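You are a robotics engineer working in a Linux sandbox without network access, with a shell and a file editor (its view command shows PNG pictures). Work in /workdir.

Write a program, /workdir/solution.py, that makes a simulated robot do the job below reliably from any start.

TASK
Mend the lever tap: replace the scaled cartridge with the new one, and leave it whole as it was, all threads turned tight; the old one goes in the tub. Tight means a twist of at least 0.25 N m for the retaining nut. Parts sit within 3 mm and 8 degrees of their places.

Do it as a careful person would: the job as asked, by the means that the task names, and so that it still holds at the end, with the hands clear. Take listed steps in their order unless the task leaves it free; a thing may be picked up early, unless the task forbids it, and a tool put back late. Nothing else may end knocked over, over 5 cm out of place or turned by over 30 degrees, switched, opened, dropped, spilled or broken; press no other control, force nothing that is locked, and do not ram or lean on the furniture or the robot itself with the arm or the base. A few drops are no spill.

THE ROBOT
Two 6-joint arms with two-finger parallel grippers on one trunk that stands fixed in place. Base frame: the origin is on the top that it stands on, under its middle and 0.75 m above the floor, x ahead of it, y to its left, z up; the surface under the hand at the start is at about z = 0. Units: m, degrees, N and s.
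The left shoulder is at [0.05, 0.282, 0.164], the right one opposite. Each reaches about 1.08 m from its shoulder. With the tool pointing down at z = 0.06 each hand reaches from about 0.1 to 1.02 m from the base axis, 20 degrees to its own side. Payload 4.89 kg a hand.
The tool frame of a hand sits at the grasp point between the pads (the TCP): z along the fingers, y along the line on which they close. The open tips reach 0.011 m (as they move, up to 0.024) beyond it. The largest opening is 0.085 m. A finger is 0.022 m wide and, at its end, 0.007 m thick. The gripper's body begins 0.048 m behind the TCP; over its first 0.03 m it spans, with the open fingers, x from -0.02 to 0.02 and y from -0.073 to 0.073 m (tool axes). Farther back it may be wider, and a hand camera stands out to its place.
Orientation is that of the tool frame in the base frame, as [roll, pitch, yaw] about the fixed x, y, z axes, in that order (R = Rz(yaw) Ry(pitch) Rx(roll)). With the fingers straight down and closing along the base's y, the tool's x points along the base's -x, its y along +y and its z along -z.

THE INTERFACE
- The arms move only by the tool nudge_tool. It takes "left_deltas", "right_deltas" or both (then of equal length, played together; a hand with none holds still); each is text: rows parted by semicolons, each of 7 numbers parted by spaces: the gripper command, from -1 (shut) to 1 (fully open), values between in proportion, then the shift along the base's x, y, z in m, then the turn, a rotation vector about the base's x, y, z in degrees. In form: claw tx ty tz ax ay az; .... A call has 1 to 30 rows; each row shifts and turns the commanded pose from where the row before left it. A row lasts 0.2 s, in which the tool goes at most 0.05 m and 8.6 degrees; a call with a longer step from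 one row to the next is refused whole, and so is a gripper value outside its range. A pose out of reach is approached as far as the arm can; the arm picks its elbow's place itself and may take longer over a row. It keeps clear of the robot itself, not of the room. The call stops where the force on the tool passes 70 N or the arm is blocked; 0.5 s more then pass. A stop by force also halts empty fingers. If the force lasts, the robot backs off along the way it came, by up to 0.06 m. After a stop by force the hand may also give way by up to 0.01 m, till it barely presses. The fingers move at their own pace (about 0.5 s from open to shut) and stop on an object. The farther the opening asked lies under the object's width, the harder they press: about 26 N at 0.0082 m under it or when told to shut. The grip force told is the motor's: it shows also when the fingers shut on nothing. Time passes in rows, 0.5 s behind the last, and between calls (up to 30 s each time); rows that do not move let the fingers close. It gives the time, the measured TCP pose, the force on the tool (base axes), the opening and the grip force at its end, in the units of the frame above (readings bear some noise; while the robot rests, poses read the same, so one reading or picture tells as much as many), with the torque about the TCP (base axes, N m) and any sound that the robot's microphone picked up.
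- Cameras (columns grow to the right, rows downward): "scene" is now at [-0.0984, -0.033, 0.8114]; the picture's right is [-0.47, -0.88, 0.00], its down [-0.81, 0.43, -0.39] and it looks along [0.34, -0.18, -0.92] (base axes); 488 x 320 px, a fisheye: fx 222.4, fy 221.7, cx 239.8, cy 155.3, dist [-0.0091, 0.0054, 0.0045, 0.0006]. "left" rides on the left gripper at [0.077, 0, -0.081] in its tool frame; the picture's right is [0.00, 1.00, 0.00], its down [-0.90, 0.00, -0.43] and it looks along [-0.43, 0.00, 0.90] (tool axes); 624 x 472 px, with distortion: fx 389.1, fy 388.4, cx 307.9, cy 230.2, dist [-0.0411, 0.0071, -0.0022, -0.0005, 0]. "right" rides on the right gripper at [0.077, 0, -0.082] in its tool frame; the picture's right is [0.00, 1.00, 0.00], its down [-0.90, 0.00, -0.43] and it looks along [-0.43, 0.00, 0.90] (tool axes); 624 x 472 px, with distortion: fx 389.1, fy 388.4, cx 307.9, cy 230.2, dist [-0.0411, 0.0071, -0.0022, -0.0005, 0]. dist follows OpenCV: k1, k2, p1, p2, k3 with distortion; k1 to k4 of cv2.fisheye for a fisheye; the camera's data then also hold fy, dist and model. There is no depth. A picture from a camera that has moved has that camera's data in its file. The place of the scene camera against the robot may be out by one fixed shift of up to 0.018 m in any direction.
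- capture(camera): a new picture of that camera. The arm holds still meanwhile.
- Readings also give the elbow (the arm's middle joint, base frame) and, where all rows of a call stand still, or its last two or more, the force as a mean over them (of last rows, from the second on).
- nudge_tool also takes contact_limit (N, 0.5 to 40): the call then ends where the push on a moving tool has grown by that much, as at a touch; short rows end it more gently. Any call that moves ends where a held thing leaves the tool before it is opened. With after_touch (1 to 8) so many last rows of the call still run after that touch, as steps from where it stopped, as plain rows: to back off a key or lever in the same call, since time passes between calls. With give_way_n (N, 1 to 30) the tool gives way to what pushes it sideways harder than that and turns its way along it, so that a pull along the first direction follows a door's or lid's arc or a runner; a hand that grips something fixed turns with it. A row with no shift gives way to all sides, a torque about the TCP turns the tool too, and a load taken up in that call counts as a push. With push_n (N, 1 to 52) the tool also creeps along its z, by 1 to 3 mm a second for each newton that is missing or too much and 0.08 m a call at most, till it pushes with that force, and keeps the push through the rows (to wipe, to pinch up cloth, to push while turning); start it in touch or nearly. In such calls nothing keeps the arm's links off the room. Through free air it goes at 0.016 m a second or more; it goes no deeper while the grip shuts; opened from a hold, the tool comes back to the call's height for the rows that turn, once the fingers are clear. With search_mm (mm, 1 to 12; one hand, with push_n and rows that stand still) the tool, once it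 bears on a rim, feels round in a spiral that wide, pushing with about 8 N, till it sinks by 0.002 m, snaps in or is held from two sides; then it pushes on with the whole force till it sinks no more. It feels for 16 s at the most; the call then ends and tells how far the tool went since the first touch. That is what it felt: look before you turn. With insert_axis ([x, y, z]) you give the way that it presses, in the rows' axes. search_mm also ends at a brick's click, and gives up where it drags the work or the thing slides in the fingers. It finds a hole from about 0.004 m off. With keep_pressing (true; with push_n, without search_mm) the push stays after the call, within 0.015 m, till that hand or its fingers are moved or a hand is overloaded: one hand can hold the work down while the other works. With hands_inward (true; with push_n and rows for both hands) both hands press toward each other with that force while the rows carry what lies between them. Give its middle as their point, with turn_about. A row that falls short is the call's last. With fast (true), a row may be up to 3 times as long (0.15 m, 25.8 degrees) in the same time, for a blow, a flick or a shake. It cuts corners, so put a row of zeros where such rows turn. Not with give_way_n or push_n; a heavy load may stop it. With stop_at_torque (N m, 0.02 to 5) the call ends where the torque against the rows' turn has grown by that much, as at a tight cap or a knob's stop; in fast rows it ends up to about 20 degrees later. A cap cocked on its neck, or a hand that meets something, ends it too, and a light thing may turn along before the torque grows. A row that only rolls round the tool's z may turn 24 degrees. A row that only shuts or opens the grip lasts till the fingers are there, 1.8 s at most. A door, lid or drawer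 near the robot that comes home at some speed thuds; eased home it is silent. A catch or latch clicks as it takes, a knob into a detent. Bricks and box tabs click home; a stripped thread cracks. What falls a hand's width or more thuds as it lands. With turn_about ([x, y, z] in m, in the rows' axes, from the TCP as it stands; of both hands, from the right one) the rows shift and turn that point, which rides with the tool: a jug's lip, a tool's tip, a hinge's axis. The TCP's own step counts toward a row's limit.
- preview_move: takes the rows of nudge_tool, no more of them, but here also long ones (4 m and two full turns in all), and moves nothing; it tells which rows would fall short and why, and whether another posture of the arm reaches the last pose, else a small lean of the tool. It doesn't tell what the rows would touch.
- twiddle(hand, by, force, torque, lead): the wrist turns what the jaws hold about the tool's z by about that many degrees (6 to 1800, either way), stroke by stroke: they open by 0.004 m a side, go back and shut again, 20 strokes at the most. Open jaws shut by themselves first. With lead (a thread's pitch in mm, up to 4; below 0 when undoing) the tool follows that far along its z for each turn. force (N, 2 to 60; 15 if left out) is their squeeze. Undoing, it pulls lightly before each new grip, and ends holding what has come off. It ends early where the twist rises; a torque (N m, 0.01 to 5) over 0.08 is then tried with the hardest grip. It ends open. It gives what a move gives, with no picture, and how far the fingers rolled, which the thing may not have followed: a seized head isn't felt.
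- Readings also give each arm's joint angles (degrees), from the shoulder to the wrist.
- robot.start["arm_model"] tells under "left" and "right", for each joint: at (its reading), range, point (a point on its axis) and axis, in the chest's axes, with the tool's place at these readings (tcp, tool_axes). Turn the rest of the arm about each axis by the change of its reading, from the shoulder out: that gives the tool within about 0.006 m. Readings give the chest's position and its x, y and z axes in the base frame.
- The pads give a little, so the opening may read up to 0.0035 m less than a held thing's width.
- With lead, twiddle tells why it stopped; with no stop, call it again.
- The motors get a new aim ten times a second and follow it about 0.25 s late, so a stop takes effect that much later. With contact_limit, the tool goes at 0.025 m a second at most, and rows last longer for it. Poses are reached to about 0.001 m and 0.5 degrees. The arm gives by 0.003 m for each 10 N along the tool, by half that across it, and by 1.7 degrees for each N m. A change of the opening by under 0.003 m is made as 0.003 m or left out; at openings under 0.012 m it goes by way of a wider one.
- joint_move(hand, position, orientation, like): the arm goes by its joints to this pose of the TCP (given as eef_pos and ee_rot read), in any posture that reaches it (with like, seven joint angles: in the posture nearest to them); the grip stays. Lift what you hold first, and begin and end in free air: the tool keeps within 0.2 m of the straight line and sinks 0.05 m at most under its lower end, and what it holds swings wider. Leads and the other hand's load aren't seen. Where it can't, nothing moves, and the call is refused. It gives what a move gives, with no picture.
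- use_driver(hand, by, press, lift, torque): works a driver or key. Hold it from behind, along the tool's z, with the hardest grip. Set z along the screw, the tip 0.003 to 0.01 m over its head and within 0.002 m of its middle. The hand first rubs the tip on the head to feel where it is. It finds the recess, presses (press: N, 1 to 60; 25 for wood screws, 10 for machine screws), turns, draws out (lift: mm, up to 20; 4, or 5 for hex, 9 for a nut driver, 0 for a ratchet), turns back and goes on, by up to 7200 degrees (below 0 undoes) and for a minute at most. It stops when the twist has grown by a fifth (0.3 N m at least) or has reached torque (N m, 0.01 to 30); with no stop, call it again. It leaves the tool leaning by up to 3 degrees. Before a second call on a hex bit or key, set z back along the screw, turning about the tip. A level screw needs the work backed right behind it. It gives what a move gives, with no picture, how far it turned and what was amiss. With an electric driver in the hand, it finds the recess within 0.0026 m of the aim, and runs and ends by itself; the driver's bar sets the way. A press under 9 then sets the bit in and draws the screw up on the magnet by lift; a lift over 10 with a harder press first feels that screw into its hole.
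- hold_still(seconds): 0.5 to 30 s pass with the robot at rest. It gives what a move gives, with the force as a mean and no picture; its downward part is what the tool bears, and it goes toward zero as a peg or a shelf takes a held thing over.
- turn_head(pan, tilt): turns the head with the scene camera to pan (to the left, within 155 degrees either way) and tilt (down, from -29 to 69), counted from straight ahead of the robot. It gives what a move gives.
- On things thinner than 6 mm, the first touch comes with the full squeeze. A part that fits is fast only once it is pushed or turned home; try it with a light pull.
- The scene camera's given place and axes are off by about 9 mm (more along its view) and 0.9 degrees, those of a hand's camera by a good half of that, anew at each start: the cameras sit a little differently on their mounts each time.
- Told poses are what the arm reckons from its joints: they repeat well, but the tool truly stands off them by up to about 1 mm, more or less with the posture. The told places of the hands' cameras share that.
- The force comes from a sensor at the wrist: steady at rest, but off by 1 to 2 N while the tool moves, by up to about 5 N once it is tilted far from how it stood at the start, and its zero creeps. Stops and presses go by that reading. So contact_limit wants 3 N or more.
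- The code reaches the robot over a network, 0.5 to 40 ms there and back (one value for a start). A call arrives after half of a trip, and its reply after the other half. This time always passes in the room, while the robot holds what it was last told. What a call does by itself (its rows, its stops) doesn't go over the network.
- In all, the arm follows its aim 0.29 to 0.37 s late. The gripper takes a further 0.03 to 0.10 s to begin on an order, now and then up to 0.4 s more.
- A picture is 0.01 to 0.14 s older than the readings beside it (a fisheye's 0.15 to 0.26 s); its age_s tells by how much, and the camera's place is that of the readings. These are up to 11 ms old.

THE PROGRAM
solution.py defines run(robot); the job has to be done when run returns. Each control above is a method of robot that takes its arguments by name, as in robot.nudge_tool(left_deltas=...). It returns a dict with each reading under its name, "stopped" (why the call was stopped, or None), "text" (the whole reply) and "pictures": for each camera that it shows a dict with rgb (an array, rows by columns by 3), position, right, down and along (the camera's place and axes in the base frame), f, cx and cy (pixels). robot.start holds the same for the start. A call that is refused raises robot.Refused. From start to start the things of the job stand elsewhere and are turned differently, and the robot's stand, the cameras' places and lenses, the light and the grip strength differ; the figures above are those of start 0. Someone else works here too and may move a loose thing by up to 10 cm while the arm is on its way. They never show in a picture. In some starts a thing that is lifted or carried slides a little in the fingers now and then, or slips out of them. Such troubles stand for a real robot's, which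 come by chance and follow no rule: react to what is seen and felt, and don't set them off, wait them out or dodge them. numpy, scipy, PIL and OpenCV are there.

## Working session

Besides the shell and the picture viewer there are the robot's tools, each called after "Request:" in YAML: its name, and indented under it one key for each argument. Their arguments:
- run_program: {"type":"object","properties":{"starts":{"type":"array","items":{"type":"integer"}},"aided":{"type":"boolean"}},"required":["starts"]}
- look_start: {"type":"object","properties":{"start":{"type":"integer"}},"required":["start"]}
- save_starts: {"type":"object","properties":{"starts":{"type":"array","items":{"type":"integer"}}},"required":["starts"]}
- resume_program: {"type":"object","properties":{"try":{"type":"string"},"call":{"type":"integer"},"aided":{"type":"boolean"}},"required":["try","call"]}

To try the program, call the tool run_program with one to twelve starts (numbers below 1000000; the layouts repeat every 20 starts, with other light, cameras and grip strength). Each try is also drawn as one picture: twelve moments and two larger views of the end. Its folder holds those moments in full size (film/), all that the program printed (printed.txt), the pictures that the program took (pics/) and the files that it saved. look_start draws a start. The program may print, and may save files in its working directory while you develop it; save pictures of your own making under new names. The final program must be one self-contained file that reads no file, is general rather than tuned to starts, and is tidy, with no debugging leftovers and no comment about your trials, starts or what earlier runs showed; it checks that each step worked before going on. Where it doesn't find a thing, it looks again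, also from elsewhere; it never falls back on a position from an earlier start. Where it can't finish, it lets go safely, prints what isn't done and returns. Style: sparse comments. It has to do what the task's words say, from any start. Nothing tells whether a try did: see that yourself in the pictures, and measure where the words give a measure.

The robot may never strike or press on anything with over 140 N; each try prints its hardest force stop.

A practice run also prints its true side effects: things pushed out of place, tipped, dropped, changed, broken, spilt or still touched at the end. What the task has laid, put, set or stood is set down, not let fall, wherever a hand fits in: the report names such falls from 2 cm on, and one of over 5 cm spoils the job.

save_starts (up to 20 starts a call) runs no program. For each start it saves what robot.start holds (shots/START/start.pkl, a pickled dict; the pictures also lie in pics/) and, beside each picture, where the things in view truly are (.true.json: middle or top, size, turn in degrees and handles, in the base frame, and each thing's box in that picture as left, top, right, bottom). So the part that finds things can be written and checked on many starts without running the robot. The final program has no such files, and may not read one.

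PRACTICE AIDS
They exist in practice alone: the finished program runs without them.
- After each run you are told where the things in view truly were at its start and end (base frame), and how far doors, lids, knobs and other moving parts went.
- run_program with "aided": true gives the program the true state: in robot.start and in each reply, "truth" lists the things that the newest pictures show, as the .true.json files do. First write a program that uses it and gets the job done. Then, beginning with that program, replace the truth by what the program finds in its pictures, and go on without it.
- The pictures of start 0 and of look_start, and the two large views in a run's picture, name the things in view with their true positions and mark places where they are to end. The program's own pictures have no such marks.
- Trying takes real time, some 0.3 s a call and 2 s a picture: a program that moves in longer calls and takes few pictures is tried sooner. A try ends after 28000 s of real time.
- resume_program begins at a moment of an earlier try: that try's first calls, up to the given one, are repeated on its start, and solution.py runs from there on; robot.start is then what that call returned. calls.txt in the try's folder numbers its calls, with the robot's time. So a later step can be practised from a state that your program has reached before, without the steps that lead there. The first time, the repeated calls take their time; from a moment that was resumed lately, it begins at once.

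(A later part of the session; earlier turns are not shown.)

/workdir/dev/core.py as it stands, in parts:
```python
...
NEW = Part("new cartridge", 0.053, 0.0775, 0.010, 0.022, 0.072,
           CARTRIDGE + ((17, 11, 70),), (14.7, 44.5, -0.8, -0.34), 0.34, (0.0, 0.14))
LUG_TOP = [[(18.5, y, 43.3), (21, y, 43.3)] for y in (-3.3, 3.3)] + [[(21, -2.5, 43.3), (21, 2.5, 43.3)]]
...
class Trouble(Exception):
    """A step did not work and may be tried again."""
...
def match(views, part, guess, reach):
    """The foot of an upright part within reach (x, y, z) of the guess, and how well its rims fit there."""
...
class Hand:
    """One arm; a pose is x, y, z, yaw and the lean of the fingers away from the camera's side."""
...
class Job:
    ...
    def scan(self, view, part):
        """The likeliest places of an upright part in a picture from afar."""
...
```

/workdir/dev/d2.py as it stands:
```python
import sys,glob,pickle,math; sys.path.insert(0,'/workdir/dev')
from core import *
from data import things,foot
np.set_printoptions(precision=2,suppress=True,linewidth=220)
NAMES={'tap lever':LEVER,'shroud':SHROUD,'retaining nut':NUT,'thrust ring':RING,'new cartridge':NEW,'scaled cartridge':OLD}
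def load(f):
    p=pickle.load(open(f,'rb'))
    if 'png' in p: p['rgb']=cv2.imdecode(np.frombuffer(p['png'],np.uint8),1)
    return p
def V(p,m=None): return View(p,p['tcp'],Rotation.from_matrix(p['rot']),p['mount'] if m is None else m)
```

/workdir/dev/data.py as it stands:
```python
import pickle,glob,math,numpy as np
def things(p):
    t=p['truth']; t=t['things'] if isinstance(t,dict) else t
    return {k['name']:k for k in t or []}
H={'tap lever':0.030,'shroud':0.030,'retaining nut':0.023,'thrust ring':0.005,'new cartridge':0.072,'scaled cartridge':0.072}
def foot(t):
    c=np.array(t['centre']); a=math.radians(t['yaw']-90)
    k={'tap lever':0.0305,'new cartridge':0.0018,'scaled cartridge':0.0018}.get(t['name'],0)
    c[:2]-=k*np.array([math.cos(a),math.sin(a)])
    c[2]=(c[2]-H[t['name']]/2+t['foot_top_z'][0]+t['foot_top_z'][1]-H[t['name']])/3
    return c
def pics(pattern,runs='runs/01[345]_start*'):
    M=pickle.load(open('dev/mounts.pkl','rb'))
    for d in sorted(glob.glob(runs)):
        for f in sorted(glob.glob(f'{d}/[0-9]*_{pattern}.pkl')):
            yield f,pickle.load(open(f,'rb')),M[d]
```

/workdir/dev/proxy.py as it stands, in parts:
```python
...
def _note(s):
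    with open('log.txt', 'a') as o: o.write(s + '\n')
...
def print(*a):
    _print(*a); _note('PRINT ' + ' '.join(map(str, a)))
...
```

View /workdir/v/a.png

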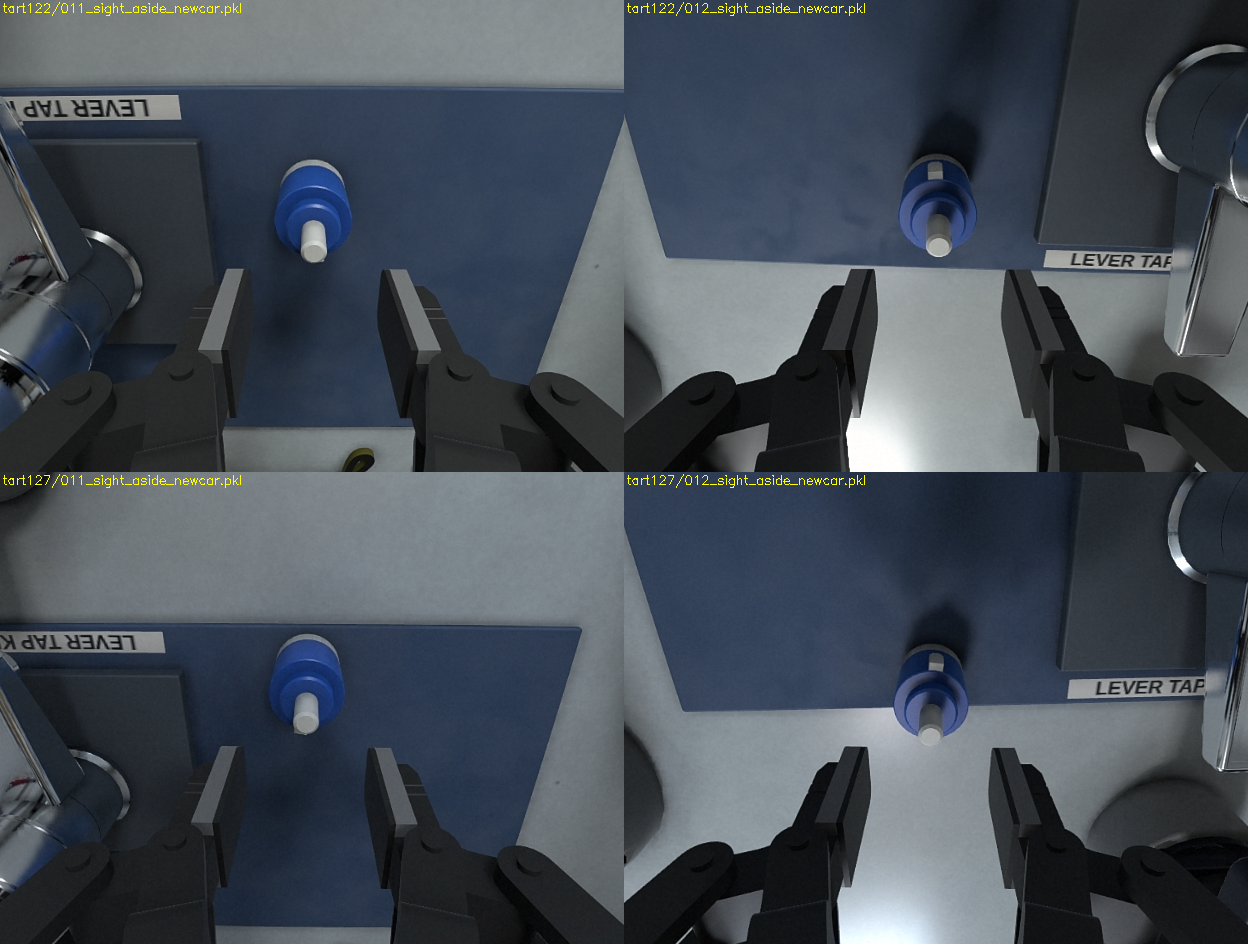

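```bash
cd /workdir && python - <<'E'
import glob,re,collections,numpy as np
d=collections.defaultdict(list)
for f in glob.glob('runs/018_start*/log.txt'):
    if '122' in f or '127' in f: continue
    last=''
    for l in open(f):
        if l.startswith('  #'): last=l.split()[1].split('<')[0]
        if l.startswith('    match'):
            m=re.match(r'    match (.*) \[.*fit (.*)',l); d[(m[1],last)].append(float(m[2]))
for k in sorted(d): v=np.sort(d[k]); print(k,len(v),v[:4],np.median(v))
E
cat dev/t11.py; cd dev; python t11.py '../runs/018_start12[0134]' | head -70
```

```text
('lever', 'measure_load') 40 [0.54 0.57 0.57 0.58] 0.635
('lever', 'sight_aside') 20 [0.67 0.67 0.67 0.68] 0.69
('lever', 'sight_on_tap') 20 [0.59 0.6  0.61 0.63] 0.66
('new cartridge', 'measure_load') 40 [0.44 0.44 0.46 0.46] 0.51
('new cartridge', 'sight_aside') 28 [0.54 0.54 0.65 0.66] 0.71
('new cartridge', 'sight_on_tap') 10 [0.62 0.62 0.65 0.65] 0.66
('retaining nut', 'measure_load') 40 [0.54 0.6  0.61 0.63] 0.75
('retaining nut', 'sight_aside') 21 [0.72 0.74 0.74 0.74] 0.78
('retaining nut', 'sight_on_tap') 20 [0.65 0.66 0.66 0.67] 0.69
('scaled cartridge', 'sight_aside') 10 [0.59 0.61 0.62 0.63] 0.64
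('scaled cartridge', 'sight_on_tap') 10 [0.48 0.52 0.54 0.54] 0.55
('shroud', 'measure_load') 46 [0.41 0.48 0.51 0.52] 0.67
('shroud', 'sight_aside') 22 [0.72 0.72 0.74 0.75] 0.785
('shroud', 'sight_on_tap') 20 [0.57 0.62 0.62 0.66] 0.71
('thrust ring', 'measure_load') 38 [0.51 0.54 0.54 0.57] 0.715
('thrust ring', 'sight_aside') 20 [0.92 0.92 0.92 0.92] 0.93
('thrust ring', 'sight_on_tap') 20 [0.71 0.72 0.72 0.75] 0.77
from d2 import *
for d in sorted(glob.glob(sys.argv[1])):
    fs=sorted(glob.glob(d+'/*sight_on_tap*.pkl')); tap=None
    for a,b in zip(fs[::2],fs[1::2]):
        pa,pb=load(a),load(b); vs=[V(pa),V(pb)]; T=things(pb)
        if tap is None: tap=np.array(T['shroud']['centre'][:2])
        out=[]
        for n,pt in NAMES.items():
            f,q=match(vs,pt,np.r_[tap,pt.seat+0.013],(0.006,0.006,0.016))
            sk=has_skin(vs[1],pt,f[None])[0]
            t=T.get(n); there=t and foot(t)[2]>0.04
            out.append(f"{n[:3]}{'*' if there else ' '}{q:.2f}{'s' if sk else '-'}{(f[2]-pt.seat)*1000:+5.1f}")
        print(a[-10:-4],*out,sep=' | ')
levlev | tap*0.68s -0.6 | shr*0.26s +4.2 | ret 0.31-+14.2 | thr 0.35s+28.8 | new 0.23-+22.6 | sca 0.24-+21.3
shrshr | tap 0.13s +0.2 | shr*0.61s -0.6 | ret 0.24- +4.3 | thr 0.19s+20.3 | new 0.20- -0.8 | sca*0.22- -0.8
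retnut | tap 0.13s -2.4 | shr 0.34- -3.5 | ret*0.65s -0.7 | thr*0.34- +2.2 | new 0.43- -0.4 | sca*0.46- -0.4
thrrin | tap 0.20s -2.8 | shr 0.28s -0.9 | ret 0.42- -2.4 | thr*0.78s -0.1 | new 0.52- -1.1 | sca*0.53- -0.9
scacar | tap 0.13s -2.1 | shr 0.23- -2.4 | ret 0.31- -1.9 | thr 0.41- -2.4 | new 0.52- -0.6 | sca*0.54s -0.6
newcar | tap 0.17s -2.6 | shr 0.27- -1.0 | ret 0.33- -1.6 | thr 0.43- -2.5 | new*0.65s -0.1 | sca 0.68- -0.1
thrrin | tap 0.22s -2.9 | shr 0.29s +0.3 | ret 0.42- -2.7 | thr*0.80s -0.2 | new*0.56- -0.2 | sca 0.58- -0.2
retnut | tap 0.15s -2.6 | shr 0.37- -3.2 | ret*0.67s -0.9 | thr*0.36- +2.0 | new*0.48- +0.1 | sca 0.54- -0.1
shrshr | tap 0.16s -2.4 | shr*0.66s -0.9 | ret 0.27- +3.2 | thr 0.22s+20.4 | new*0.28- -0.4 | sca 0.30- -0.4
levlev | tap*0.68s -0.5 | shr*0.27s -0.0 | ret 0.32-+16.2 | thr 0.36s+28.6 | new*0.23-+16.9 | sca 0.24-+21.0
levlev | tap*0.66s -0.3 | shr*0.28s +0.3 | ret 0.33-+17.7 | thr 0.36s+27.9 | new 0.25-+14.8 | sca 0.26-+13.2
shrshr | tap 0.16s -3.2 | shr*0.75s -0.0 | ret 0.28- +3.7 | thr 0.22s+20.9 | new 0.24- +0.6 | sca*0.25- -0.0
retnut | tap 0.14s -1.9 | shr 0.35- -3.0 | ret*0.73s -0.7 | thr*0.38- +2.2 | new 0.45- -0.6 | sca*0.48- -0.6
thrrin | tap 0.20s -3.4 | shr 0.29s -0.2 | ret 0.45- -1.8 | thr*0.76s -0.2 | new 0.53- -0.1 | sca*0.54- -0.2
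scacar | tap 0.12s -2.5 | shr 0.23s +0.2 | ret 0.32- -0.6 | thr 0.41- -2.3 | new 0.54- -0.5 | sca*0.55s -0.4
newcar | tap 0.20s -3.3 | shr 0.26- -0.1 | ret 0.35- -1.5 | thr 0.44- -2.1 | new*0.72s -0.0 | sca 0.75- -0.0
thrrin | tap 0.20s -3.2 | shr 0.32s +1.6 | ret 0.44- -1.6 | thr*0.79s -0.7 | new*0.58- -0.3 | sca 0.59- -0.4
retnut | tap 0.15s -2.0 | shr 0.38- -2.9 | ret*0.76s -1.1 | thr*0.38- +2.0 | new*0.53- -0.3 | sca 0.58- -0.3
shrshr | tap 0.15s -0.4 | shr*0.77s -0.5 | ret 0.29- +3.5 | thr 0.22-+17.6 | new*0.29- -0.6 | sca 0.31- -0.6
levlev | tap*0.66s -0.5 | shr*0.31s +0.3 | ret 0.35-+17.0 | thr 0.38s+28.0 | new*0.25-+13.4 | sca 0.27-+10.7
levlev | tap*0.60s -0.1 | shr*0.23s+12.5 | ret 0.30-+20.6 | thr 0.28s+16.3 | new 0.22-+22.7 | sca 0.22-+19.0
shrshr | tap 0.15s -2.1 | shr*0.68s +0.5 | ret 0.31- +6.4 | thr 0.19-+20.7 | new 0.24- +0.3 | sca*0.26- +0.0
retnut | tap 0.14s -2.0 | shr 0.31- -2.3 | ret*0.67s +0.3 | thr*0.36- +2.2 | new 0.44- -0.1 | sca*0.48- -0.1
thrrin | tap 0.18s -2.3 | shr 0.26s +1.0 | ret 0.42- -1.3 | thr*0.71s +0.5 | new 0.50- -0.7 | sca*0.51- -0.7
scacar | tap 0.13s -2.1 | shr 0.23s -0.8 | ret 0.31- -1.3 | thr 0.39- -0.6 | new 0.50- -0.8 | sca*0.52s -1.0
newcar | tap 0.17s -2.5 | shr 0.23- +8.0 | ret 0.33- -2.3 | thr 0.39- -1.2 | new*0.62s -0.4 | sca 0.66- -0.4
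thrrin | tap 0.18s -2.5 | shr 0.29s +0.8 | ret 0.40- -2.0 | thr*0.72s +0.4 | new*0.51- -0.0 | sca 0.53- -0.2
retnut | tap 0.16s -2.2 | shr 0.33- -3.0 | ret*0.68s -0.3 | thr*0.38- +2.4 | new*0.51- -0.1 | sca 0.56- -0.0
shrshr | tap 0.15s -0.7 | shr*0.71s +0.2 | ret 0.33- +5.9 | thr 0.21-+21.0 | new*0.29- -0.4 | sca 0.31- -0.4
levlev | tap*0.60s -0.1 | shr*0.24s+16.9 | ret 0.30-+20.7 | thr 0.28s+17.4 | new*0.21-+23.1 | sca 0.23-+24.0
levlev | tap*0.66s -0.5 | shr*0.31s -1.9 | ret 0.31-+18.2 | thr 0.38s+28.1 | new 0.24-+19.5 | sca 0.25-+21.7
shrshr | tap 0.17s -3.4 | shr*0.69s -0.9 | ret 0.25- +2.5 | thr 0.20-+16.5 | new 0.24- -1.0 | sca*0.27- -1.0
retnut | tap 0.15s -2.8 | shr 0.31- -2.9 | ret*0.68s -0.3 | thr*0.35- +4.1 | new 0.45- +0.1 | sca*0.46- +0.1
thrrin | tap 0.16s -3.2 | shr 0.25s -0.9 | ret 0.44- -2.1 | thr*0.77s +0.4 | new 0.49- -0.4 | sca*0.51- -0.4
scacar | tap 0.11s -2.7 | shr 0.22s +1.0 | ret 0.30- -0.1 | thr 0.35- -0.1 | new 0.54- +0.2 | sca*0.56s +0.2
newcar | tap 0.16s -3.1 | shr 0.23- +3.8 | ret 0.34- -1.4 | thr 0.39- -1.0 | new*0.67s +0.0 | sca 0.71- -0.0
thrrin | tap 0.19s -3.1 | shr 0.28s +2.0 | ret 0.45- -1.9 | thr*0.81s -0.1 | new*0.58- +0.2 | sca 0.60- -0.0
retnut | tap 0.17s -2.9 | shr 0.32- -2.9 | ret*0.68s -1.0 | thr*0.38- +3.1 | new*0.51- +0.0 | sca 0.55- -0.0
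shrshr | tap 0.15s -2.5 | shr*0.73s -0.6 | ret 0.25- +3.5 | thr 0.21-+19.2 | new*0.25- -1.4 | sca 0.27- -1.4
levlev | tap*0.66s -0.2 | shr*0.30s -1.7 | ret 0.32-+17.0 | thr 0.38s+28.7 | new*0.25-+21.9 | sca 0.26-+23.4
```

```bash
cd /workdir && for s in 120 125; do grep -n -B14 -A12 "PRINT Trying" runs/018_start$s/log.txt | cut -c1-210; echo ======; done
```

```text
317-    match shroud [ 378.2 -129.9    5. ] fit 0.77
318-287 r t=427.3 roll<travel<fetch<put_on shrshr p=377.8 -129.6 73.0 y=-1.0 F=-0.2 -0.2 0.2 Tz=0.03 g=75.6 ey=-402  
319-288 r t=428.4 stay<spread<fetch<put_on shrshr p=377.8 -129.6 72.9 y=-1.0 F=-0.3 -0.2 0.1 Tz=0.03 g=65.6 ey=-402  
320-289 r t=429.3 follow<fetch<put_on shrshr p=378.8 -129.6 73.2 y=-1.0 F=-0.2 -0.2 0.8 Tz=0.03 g=65.6 ey=-401  
321-290 r t=432.1 rise<feel_down<fetch<put_on shrshr p=378.4 -130.1 27.9 y=-1.0 F=0.2 -0.4 0.7 Tz=0.03 g=65.6 ey=-383  
322-291 r t=433.6 stay<spread<close_on<fetch<put_on shrshr p=378.4 -130.1 27.9 y=-1.0 F=0.2 -0.5 1.0 Tz=0.03 g=61.6 ey=-383  
323-292 r t=434.8 stay<spread<close_on<fetch<put_on shrshr p=378.5 -130.0 28.0 y=-0.9 F=0.6 -0.4 1.1 Tz=0.03 g=56.8 ey=-383  
324-293 r t=436.3 rise<fetch<put_on shrshr p=378.0 -130.3 65.6 y=-1.0 F=0.1 -0.5 -0.9 Tz=0.01 g=56.8 ey=-399  
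325-  #45 measure_load<insert<put_on shrshr tap=[260.4  21.2  -0.9] new(258 21 f53 y0) shr(378 -131 f43 y0) lev(342 -226 f5 y1) tub(220 -145 f5 y0) tap(236 21 f5 y0)
326-    match shroud [ 379.2 -130.4   40.9] fit 0.69
327-    match shroud [ 377.1 -130.5   42.6] fit 0.64
328-295 r t=438.7 follow<travel<insert<put_on shrshr p=261.2 21.3 185.7 y=-0.5 F=0.3 -1.0 0.4 Tz=0.01 g=56.8 ey=-409  
329-  #46 measure_load<insert<put_on shrshr tap=[260.4  21.2  -0.9] new(258 21 f53 y0) nut(260 21 f82 y73) shr(261 21 f157 y0) lev(342 -226 f5 y1) old(225 -121 f9 y0) tap(236 21 f5 y0) tub(220 -145 f5 y0)
330-    match shroud [262.5  21.3 155.1] fit 0.70
331:PRINT Trying again: the shroud has slid in the fingers
332-297 r t=439.7 rise<free_hand<recover shrshr p=261.3 21.2 185.8 y=-0.5 F=0.4 -0.9 0.3 Tz=0.01 g=56.8 ey=-409  
333-298 r t=442.1 follow<travel<put_down<free_hand<recover shrshr p=378.1 -129.7 66.1 y=-0.5 F=0.6 -0.2 0.0 Tz=0.02 g=56.8 ey=-399  
334-299 r t=446.6 rise<feel_down<put_down<free_hand<recover shrshr p=378.5 -129.6 33.8 y=-0.5 F=-0.4 0.1 1.7 Tz=0.04 g=56.8 ey=-386 STOP stopped in row 20 (right hand): the forc 
335-300 r t=447.7 stay<spread<release<put_down<free_hand<recover shrshr p=378.4 -129.6 33.7 y=-0.5 F=-0.5 -0.3 1.1 Tz=0.03 g=69.2 ey=-386  
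336-301 r t=449.0 rise<release<put_down<free_hand<recover shrshr p=378.1 -129.7 78.7 y=-0.5 F=-0.4 -0.6 -0.2 Tz=0.00 g=69.2 ey=-404  
337-302 r t=450.1 stay<spread<overview<survey<recover shrshr p=378.2 -129.7 78.7 y=-0.5 F=-0.3 -0.7 -0.2 Tz=0.01 g=85.2 ey=-404  
338-303 r t=452.6 follow<travel<overview<survey<recover shrshr p=285.8 20.4 329.8 y=0.2 F=0.2 -0.8 -0.7 Tz=0.02 g=85.2 ey=-403  
339-  #47 overview<survey<recover shrshr tap=[260.4  21.2  -0.9] new(258 21 f53 y0) ring(260 21 f97 y-2) nut(260 21 f82 y73) shr(378 -130 f5 y0) lev(342 -226 f5 y1) old(225 -121 f9 y0) tap(236 21 f5 y0) tub(220
340-305 r t=453.9 stay<spread<sight_aside<locate<put_on shrshr p=285.6 21.1 329.7 y=0.2 F=0.4 -0.6 -0.6 Tz=0.03 g=75.2 ey=-402  
341-306 r t=456.4 follow<travel<sight_aside<locate<put_on shrshr p=378.2 -129.6 73.1 y=-0.8 F=-0.1 -0.3 0.5 Tz=0.03 g=75.2 ey=-402  
342-  #48 sight_aside<locate<put_on shrshr tap=[260.4  21.2  -0.8] new(258 21 f53 y0) shr(378 -130 f5 y0) lev(342 -226 f5 y1) tub(220 -145 f5 y0) tap(236 21 f5 y0)
343-    match shroud [ 378.1 -129.6    5. ] fit 0.78
======
235-211 r t=293.6 follow<travel<sight_aside<locate<put_on retnut p=316.7 -5.0 72.9 y=0.7 F=-0.8 0.4 0.6 Tz=0.03 g=68.1 ey=-360  
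236-  #39 sight_aside<locate<put_on retnut tap=[260.1 119.8   0.4] new(258 120 f53 y1) nut(317 -4 f5 y210) shr(382 -29 f5 y0) lev(346 -125 f5 y0) old(226 -23 f9 y-5) tub(220 -45 f5 y0) tap(236 120 f5 y0)
237-    match retaining nut [317.2  -4.6   5. ] fit 0.80
238-213 r t=294.5 roll<travel<fetch<put_on retnut p=317.9 -4.9 73.2 y=0.2 F=-0.9 0.3 0.7 Tz=0.00 g=68.1 ey=-360  
239-214 r t=295.5 stay<spread<fetch<put_on retnut p=317.9 -4.9 73.2 y=0.2 F=-0.6 0.1 0.2 Tz=0.00 g=58.1 ey=-360  
240-215 r t=296.4 follow<fetch<put_on retnut p=316.9 -4.8 73.1 y=0.1 F=-0.4 0.5 0.6 Tz=0.00 g=58.1 ey=-360  
241-216 r t=298.8 rise<feel_down<fetch<put_on retnut p=316.5 -4.6 28.5 y=0.2 F=0.1 0.4 0.9 Tz=0.02 g=58.1 ey=-335  
242-217 r t=300.2 stay<spread<close_on<fetch<put_on retnut p=316.5 -4.6 28.5 y=0.2 F=0.1 0.4 1.2 Tz=0.03 g=54.8 ey=-334  
243-218 r t=301.2 stay<spread<close_on<fetch<put_on retnut p=316.4 -4.7 28.6 y=0.1 F=-0.5 -0.3 1.5 Tz=0.02 g=50.7 ey=-335  
244-219 r t=302.4 rise<fetch<put_on retnut p=316.3 -5.0 58.5 y=0.2 F=0.0 0.0 -1.3 Tz=-0.01 g=50.7 ey=-352  
245-  #40 measure_load<insert<put_on retnut tap=[260.1 119.8   0.4] new(258 120 f53 y1) nut(317 -5 f35 y210) shr(382 -29 f5 y0) lev(346 -125 f5 y0) old(226 -23 f9 y-5) tub(220 -45 f5 y0) tap(236 120 f5 y0)
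246-    match retaining nut [317.8  -5.2  34.2] fit 0.79
247-    match retaining nut [317.2  -5.2  34.9] fit 0.77
248-221 r t=303.8 follow<travel<insert<put_on retnut p=308.2 14.7 84.2 y=31.4 F=-0.3 0.2 0.8 Tz=0.00 g=40.7 ey=-356 STOP stopped in row 5 (right hand): the held  
249:PRINT Trying again: stopped in row 5 (right hand): the held thing left the tool; the commanded pose is now the measured one
250-222 r t=304.8 stay<spread<free_hand<recover retnut p=308.2 14.7 84.2 y=31.4 F=-0.2 0.2 0.7 Tz=-0.01 g=52.9 ey=-356  
251-223 r t=305.8 rise<free_hand<recover retnut p=308.0 14.2 114.6 y=31.4 F=-0.6 0.3 0.1 Tz=0.00 g=52.9 ey=-371  
252-224 r t=306.8 stay<spread<overview<survey<recover retnut p=308.0 14.3 114.5 y=31.4 F=-0.6 0.4 0.5 Tz=0.01 g=84.7 ey=-371  
253-225 r t=308.9 follow<travel<overview<survey<recover retnut p=284.9 120.2 330.4 y=1.3 F=0.0 0.2 0.5 Tz=-0.01 g=84.7 ey=-335  
254-  #41 overview<survey<recover retnut tap=[260.1 119.8   0.4] new(258 120 f53 y1) ring(260 120 f97 y0) nut(314 6 f5 y217) shr(382 -29 f5 y0) lev(346 -125 f5 y0) old(226 -23 f9 y-5) tap(236 120 f5 y0) tub(220
255-227 r t=309.8 roll<travel<overview<survey<locate<put_on retnut p=284.8 120.2 330.5 y=1.3 F=0.4 0.3 0.6 Tz=0.00 g=84.7 ey=-335  
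256-  #42 overview<survey<locate<put_on retnut tap=[260.1 119.8   0.4] new(258 120 f53 y1) ring(260 120 f97 y0) nut(314 6 f5 y217) shr(382 -29 f5 y0) lev(346 -125 f5 y0) old(226 -23 f9 y-5) tap(236 120 f5 y0) t
257-229 r t=311.0 stay<spread<sight_aside<locate<put_on retnut p=284.8 120.2 330.4 y=1.3 F=0.2 0.6 0.6 Tz=0.02 g=68.1 ey=-335  
258-230 r t=313.6 follow<travel<sight_aside<locate<put_on retnut p=312.8 5.6 73.5 y=0.4 F=-0.5 0.4 1.0 Tz=0.01 g=68.1 ey=-354  
259-  #43 sight_aside<locate<put_on retnut tap=[260.1 119.8   0.3] new(258 120 f53 y1) nut(314 6 f5 y217) shr(382 -29 f5 y0) lev(346 -125 f5 y0) old(226 -23 f9 y-5) tub(220 -45 f5 y0) tap(236 120 f5 y0)
260-    match retaining nut [314.    5.6   5. ] fit 0.81
261-232 r t=315.6 roll<travel<fetch<put_on retnut p=312.6 5.8 73.4 y=140.4 F=-0.6 0.0 0.6 Tz=0.01 g=68.1 ey=-355  
--
331-    match shroud [381.6 -29.    5. ] fit 0.80
332-297 r t=413.6 roll<travel<fetch<put_on shrshr p=381.5 -29.4 73.6 y=0.2 F=-0.7 -0.1 1.1 Tz=0.00 g=75.1 ey=-358  
333-298 r t=414.6 stay<spread<fetch<put_on shrshr p=381.5 -29.4 73.6 y=0.2 F=-0.6 0.1 1.2 Tz=0.00 g=65.1 ey=-358  
334-299 r t=415.4 follow<fetch<put_on shrshr p=381.6 -28.1 73.5 y=0.2 F=-0.7 -0.3 1.2 Tz=0.00 g=65.1 ey=-359  
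335-300 r t=418.0 rise<feel_down<fetch<put_on shrshr p=381.9 -28.9 29.0 y=0.2 F=-0.2 0.6 1.5 Tz=0.01 g=65.1 ey=-339  
336-301 r t=418.9 stay<spread<close_on<fetch<put_on shrshr p=381.9 -28.9 29.0 y=0.2 F=-0.5 0.6 1.2 Tz=0.01 g=62.2 ey=-339  
337-302 r t=419.9 stay<spread<close_on<fetch<put_on shrshr p=381.9 -28.9 29.2 y=0.1 F=-0.5 0.3 1.8 Tz=-0.01 g=57.0 ey=-339  
338-303 r t=421.3 rise<fetch<put_on shrshr p=381.6 -29.3 65.5 y=0.2 F=-0.4 0.2 0.3 Tz=-0.01 g=57.0 ey=-356  
339-  #49 measure_load<insert<put_on shrshr tap=[2.603e+02 1.197e+02 1.000e-01] new(258 120 f53 y0) shr(381 -29 f41 y0) lev(346 -125 f5 y0) tub(220 -45 f5 y0) tap(236 120 f5 y0)
340-    match shroud [383.  -29.3  39.3] fit 0.73
341-    match shroud [381.  -29.3  41.3] fit 0.65
342-305 r t=423.6 follow<travel<insert<put_on shrshr p=260.1 120.3 186.0 y=0.1 F=-0.1 0.1 0.5 Tz=0.01 g=57.0 ey=-334  
343-  #50 measure_load<insert<put_on shrshr tap=[2.603e+02 1.197e+02 1.000e-01] new(258 120 f53 y0) nut(260 119 f82 y-65) shr(260 120 f155 y0) lev(346 -125 f5 y0) old(226 -23 f9 y-5) tap(236 120 f5 y0) tub(220 
344-    match shroud [261.7 120.4 152.8] fit 0.71
345:PRINT Trying again: the shroud has slid in the fingers
346-307 r t=424.4 rise<free_hand<recover shrshr p=260.4 120.1 186.0 y=0.1 F=-0.2 0.1 0.4 Tz=0.01 g=57.0 ey=-334  
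347-308 r t=426.8 follow<travel<put_down<free_hand<recover shrshr p=381.1 -29.4 65.4 y=0.2 F=-0.5 0.4 0.9 Tz=0.00 g=57.0 ey=-355  
348-309 r t=430.7 rise<feel_down<put_down<free_hand<recover shrshr p=381.5 -29.3 35.9 y=0.1 F=-1.1 -0.3 1.3 Tz=0.02 g=57.0 ey=-341 STOP stopped in row 17 (right hand): the forc 
349-310 r t=431.7 stay<spread<release<put_down<free_hand<recover shrshr p=381.5 -29.3 35.8 y=0.1 F=-0.8 0.1 1.2 Tz=0.02 g=69.2 ey=-341  
350-311 r t=432.9 rise<release<put_down<free_hand<recover shrshr p=381.1 -29.6 81.0 y=0.1 F=-0.3 0.1 0.2 Tz=-0.01 g=69.2 ey=-362  
351-312 r t=433.9 stay<spread<overview<survey<recover shrshr p=381.1 -29.6 80.8 y=0.1 F=-0.3 0.2 0.5 Tz=-0.01 g=85.1 ey=-362  
352-313 r t=436.4 follow<travel<overview<survey<recover shrshr p=284.0 119.5 329.6 y=1.4 F=0.4 0.5 0.9 Tz=0.01 g=85.1 ey=-335  
353-  #51 overview<survey<recover shrshr tap=[2.603e+02 1.197e+02 1.000e-01] new(258 120 f53 y0) ring(259 119 f97 y0) nut(260 119 f82 y-65) shr(381 -29 f5 y0) lev(346 -125 f5 y0) old(226 -23 f9 y-5) tap(236 120
354-315 r t=437.5 stay<spread<sight_aside<locate<put_on shrshr p=284.9 119.5 330.2 y=1.4 F=0.1 0.8 1.0 Tz=0.02 g=75.1 ey=-335  
355-316 r t=440.1 follow<travel<sight_aside<locate<put_on shrshr p=380.9 -28.6 72.9 y=0.1 F=-0.6 0.1 0.5 Tz=0.01 g=75.1 ey=-358  
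356-  #52 sight_aside<locate<put_on shrshr tap=[2.603e+02 1.197e+02 2.000e-01] new(258 120 f53 y0) shr(381 -29 f5 y0) lev(346 -125 f5 y0) tub(220 -45 f5 y0) tap(236 120 f5 y0)
357-    match shroud [380.9 -29.3   5. ] fit 0.79
======
```

```bash
cd /workdir && python - <<'E'
import glob,re
for f in sorted(glob.glob('runs/01[78]_start*/log.txt')):
    seen={}
    out=[]
    for l in open(f):
        if l.startswith('  #'):
            for n,x,y,z in re.findall(r'(\w+)\((-?\d+) (-?\d+) f(-?\d+)',l):
                x,y,z=int(x),int(y),int(z)
                if z<=9 and n in seen and seen[n][2]<=9 and abs(x-seen[n][0])+abs(y-seen[n][1])>4: out.append((l.split()[0],n,seen[n],(x,y,z)))
                seen[n]=(x,y,z)
    print(f[5:17],out)
E
grep -h -B1 "left the tool\|the held" runs/01[2-6]_start*/log.txt | cut -c1-170 | head -30
python dev/mont.py runs/018_start120/film/*0.png -c 2 -s 0.5 --noflip 2>/dev/null; ls runs/018_start120/film | head -20
```

```text
017_start100 []
017_start117 []
018_start120 []
018_start121 []
018_start122 []
018_start123 []
018_start124 []
018_start125 []
018_start126 []
018_start127 []
018_start128 []
018_start129 []
018_start130 []
018_start131 []
   # grip new cartridge: rel=[ -1.4   0.5 -40.3] [0.2, 0.165, 0.041] yaw=-102.0 tilt=0
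r lift w=503 t=224.0 p=201.4 164.3 172.6 yaw=-11.8 z=-0.4 0.3 F=0.6 -0.2 -1.4 T=0.02 0.12 -0.02 gap=0.0 gf=31.3 ['STOP  the held thing left the tool; t']
--
   # grip thrust ring: rel=[ -0.2  -0.2 -21.4] [0.26, 0.019, 0.1] yaw=-90.0 tilt=0
r lift w=350 t=185.8 p=259.8 17.4 155.3 yaw=-0.1 z=-0.3 -0.8 F=-0.3 -2.3 -1.4 T=-0.15 0.00 -0.01 gap=15.6 gf=40.7 ['STOP  the held thing left the tool; t']
--
SLIP scaled cartridge lifted drop=0.0147 tilt=1 gap=0.0101
r goto w=427 t=189.9 p=260.0 50.7 181.4 yaw=-0.1 z=0.0 0.6 F=0.3 0.2 -0.2 T=-0.03 0.03 -0.02 gap=0.0 gf=27.4 ['STOP  the held thing left the tool; t']
00_0s.png
01_22s.png
02_55s.png
03_78s.png
04_103s.png
05_130s.png
06_173s.png
07_215s.png
08_270s.png
09_334s.png
10_439s.png
11_536s.png
```

View /workdir/runs/018_start125/film.png

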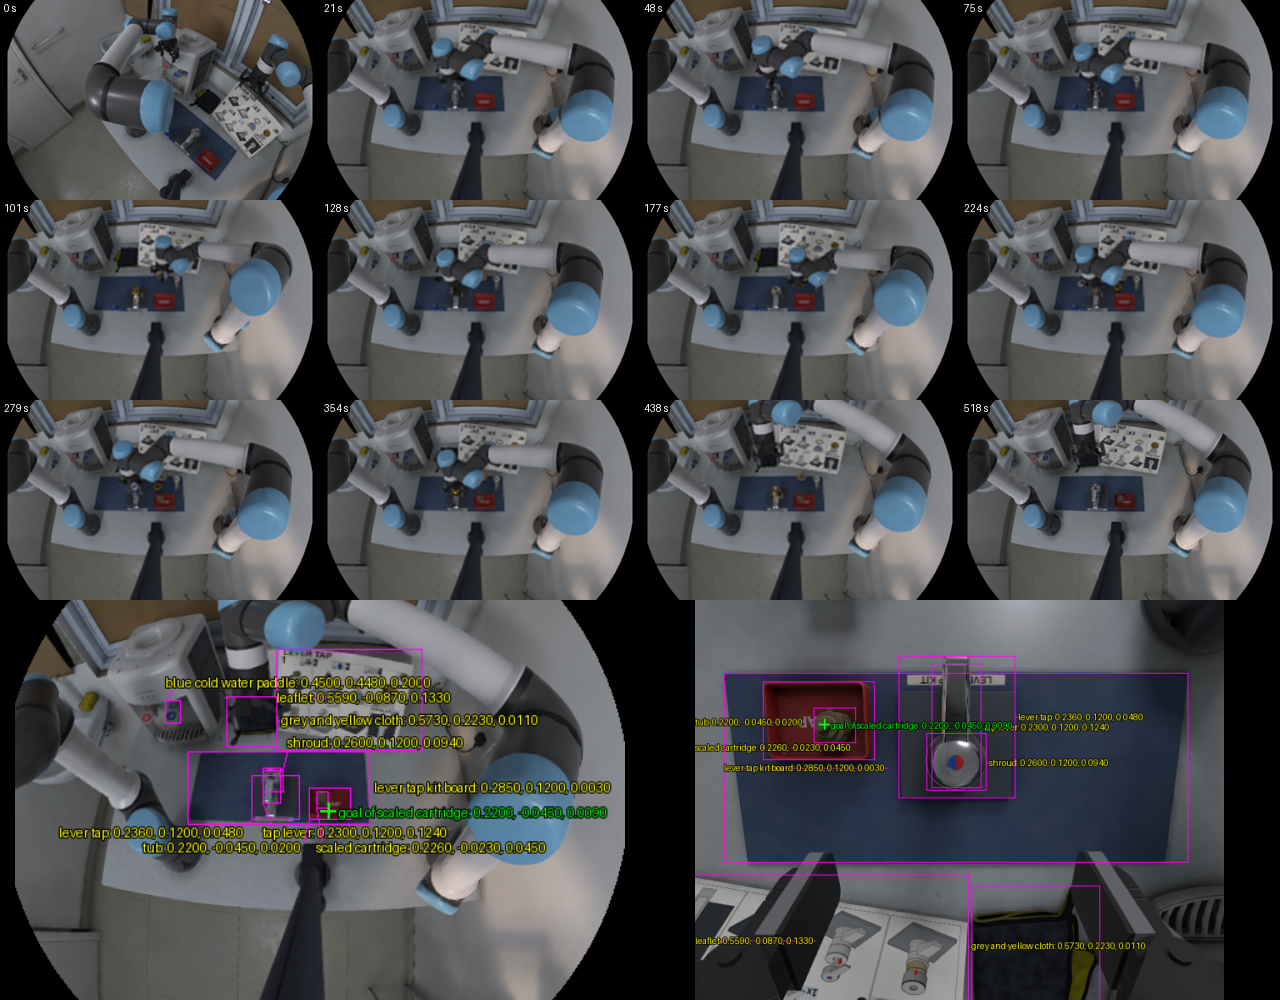

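```bash
cd /workdir && sed -i 's/(14.7, 44.5, -0.8, -0.34), 0.34/(14.7, 44.5, -0.8, -0.2), 0.4/' dev/core.py && cat > dev/drops.py <<'E'


# practice only: lets go of a carried part on purpose, to exercise the recovery
import random as _random
_rng = _random.Random()
_CHANCE = {'default': 0.5}
_plan = {}
_play = Hand.play
def _dropping_play(self, steps, **guards):
    f = _sys._getframe(1); names = []; job = None
    while f and f.f_code.co_name != 'run':
        names.append(f.f_code.co_name)
        if isinstance(f.f_locals.get('self'), Job): job = f.f_locals['self']
        f = f.f_back
    if job and job.load and self.gripping and not guards and not {'recover', 'stand_up', 'turn_over'} & set(names):
        step = next((n for n in names if n in ('take_off', 'scrap', 'put_on')), None)
        key = (step, job.load.name)
        length = np.linalg.norm(np.array(steps)[:, :3], axis=1).cumsum()
        if key not in _plan:
            _plan[key] = _rng.uniform(0.02, 0.3) if _rng.random() < _CHANCE.get(key, _CHANCE['default']) else 9e9
        if length[-1] > _plan[key] and len(steps) <= 28:
            k = int(np.argmax(length > _plan[key])); _plan[key] = 9e9
            claws = [2 * self.opening / 0.085 - 1] * k + [2 * (job.load.width + 0.012) / 0.085 - 1] * 2
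            rows = '; '.join(' '.join(f'{v:.6f}' for v in (c, *s)) for c, s in zip(claws, list(steps) + [[0] * 6] * 2))
            self.reply = self.robot.nudge_tool(right_deltas=rows)
            self.opening = job.load.width + 0.012
            _note(f'DROP {key} at {np.round(self.pos * 1000)}')
            raise Trouble('practice drop')
        _plan[key] -= length[-1]
    return _play(self, steps, **guards)
Hand.play = _dropping_play
E
cat > mk.sh <<'E'
#!/bin/bash
# mk.sh dev|drops|final
cd /workdir
case $1 in
 final) cp dev/core.py solution.py;;
 dev) cat dev/core.py dev/proxy.py > solution.py;;
 *) cat dev/core.py dev/proxy.py dev/$1.py > solution.py;;
esac
python -m py_compile solution.py
E
cd dev && python - <<'E'
from d2 import *
import time
for f in ['../runs/018_start122/010_overview_newcar.pkl','../runs/018_start127/015_overview_newcar.pkl','../runs/018_start127/017_overview_newcar.pkl']:
    p=load(f); v=V(p); T=things(p)
    j=Job.__new__(Job); tap=np.array(T['shroud']['centre'][:2]); j.tap=np.r_[tap,0]; j.mat=np.r_[tap+[.025,0],0]; j.tub=np.r_[tap+[-.04,-.165],0]
    t=time.time(); print(j.scan(v,NEW),T['new cartridge']['centre'],time.time()-t)
print(T['new cartridge'])
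E
```

```text
[array([0.22, 0.15])] [0.216, 0.147, 0.041] 0.27274513244628906
[array([0.13, 0.16])] [0.134, 0.159, 0.041] 0.3073432445526123
[array([0.13, 0.16])] [0.134, 0.159, 0.041] 0.2360517978668213
{'name': 'new cartridge', 'centre': [0.134, 0.159, 0.041], 'size': [0.035, 0.039, 0.072], 'yaw': 82.0, 'tilt': 0, 'foot_top_z': [0.005, 0.077]}
```

```bash
cd /workdir && ./mk.sh drops
```

```text
(no output)
```

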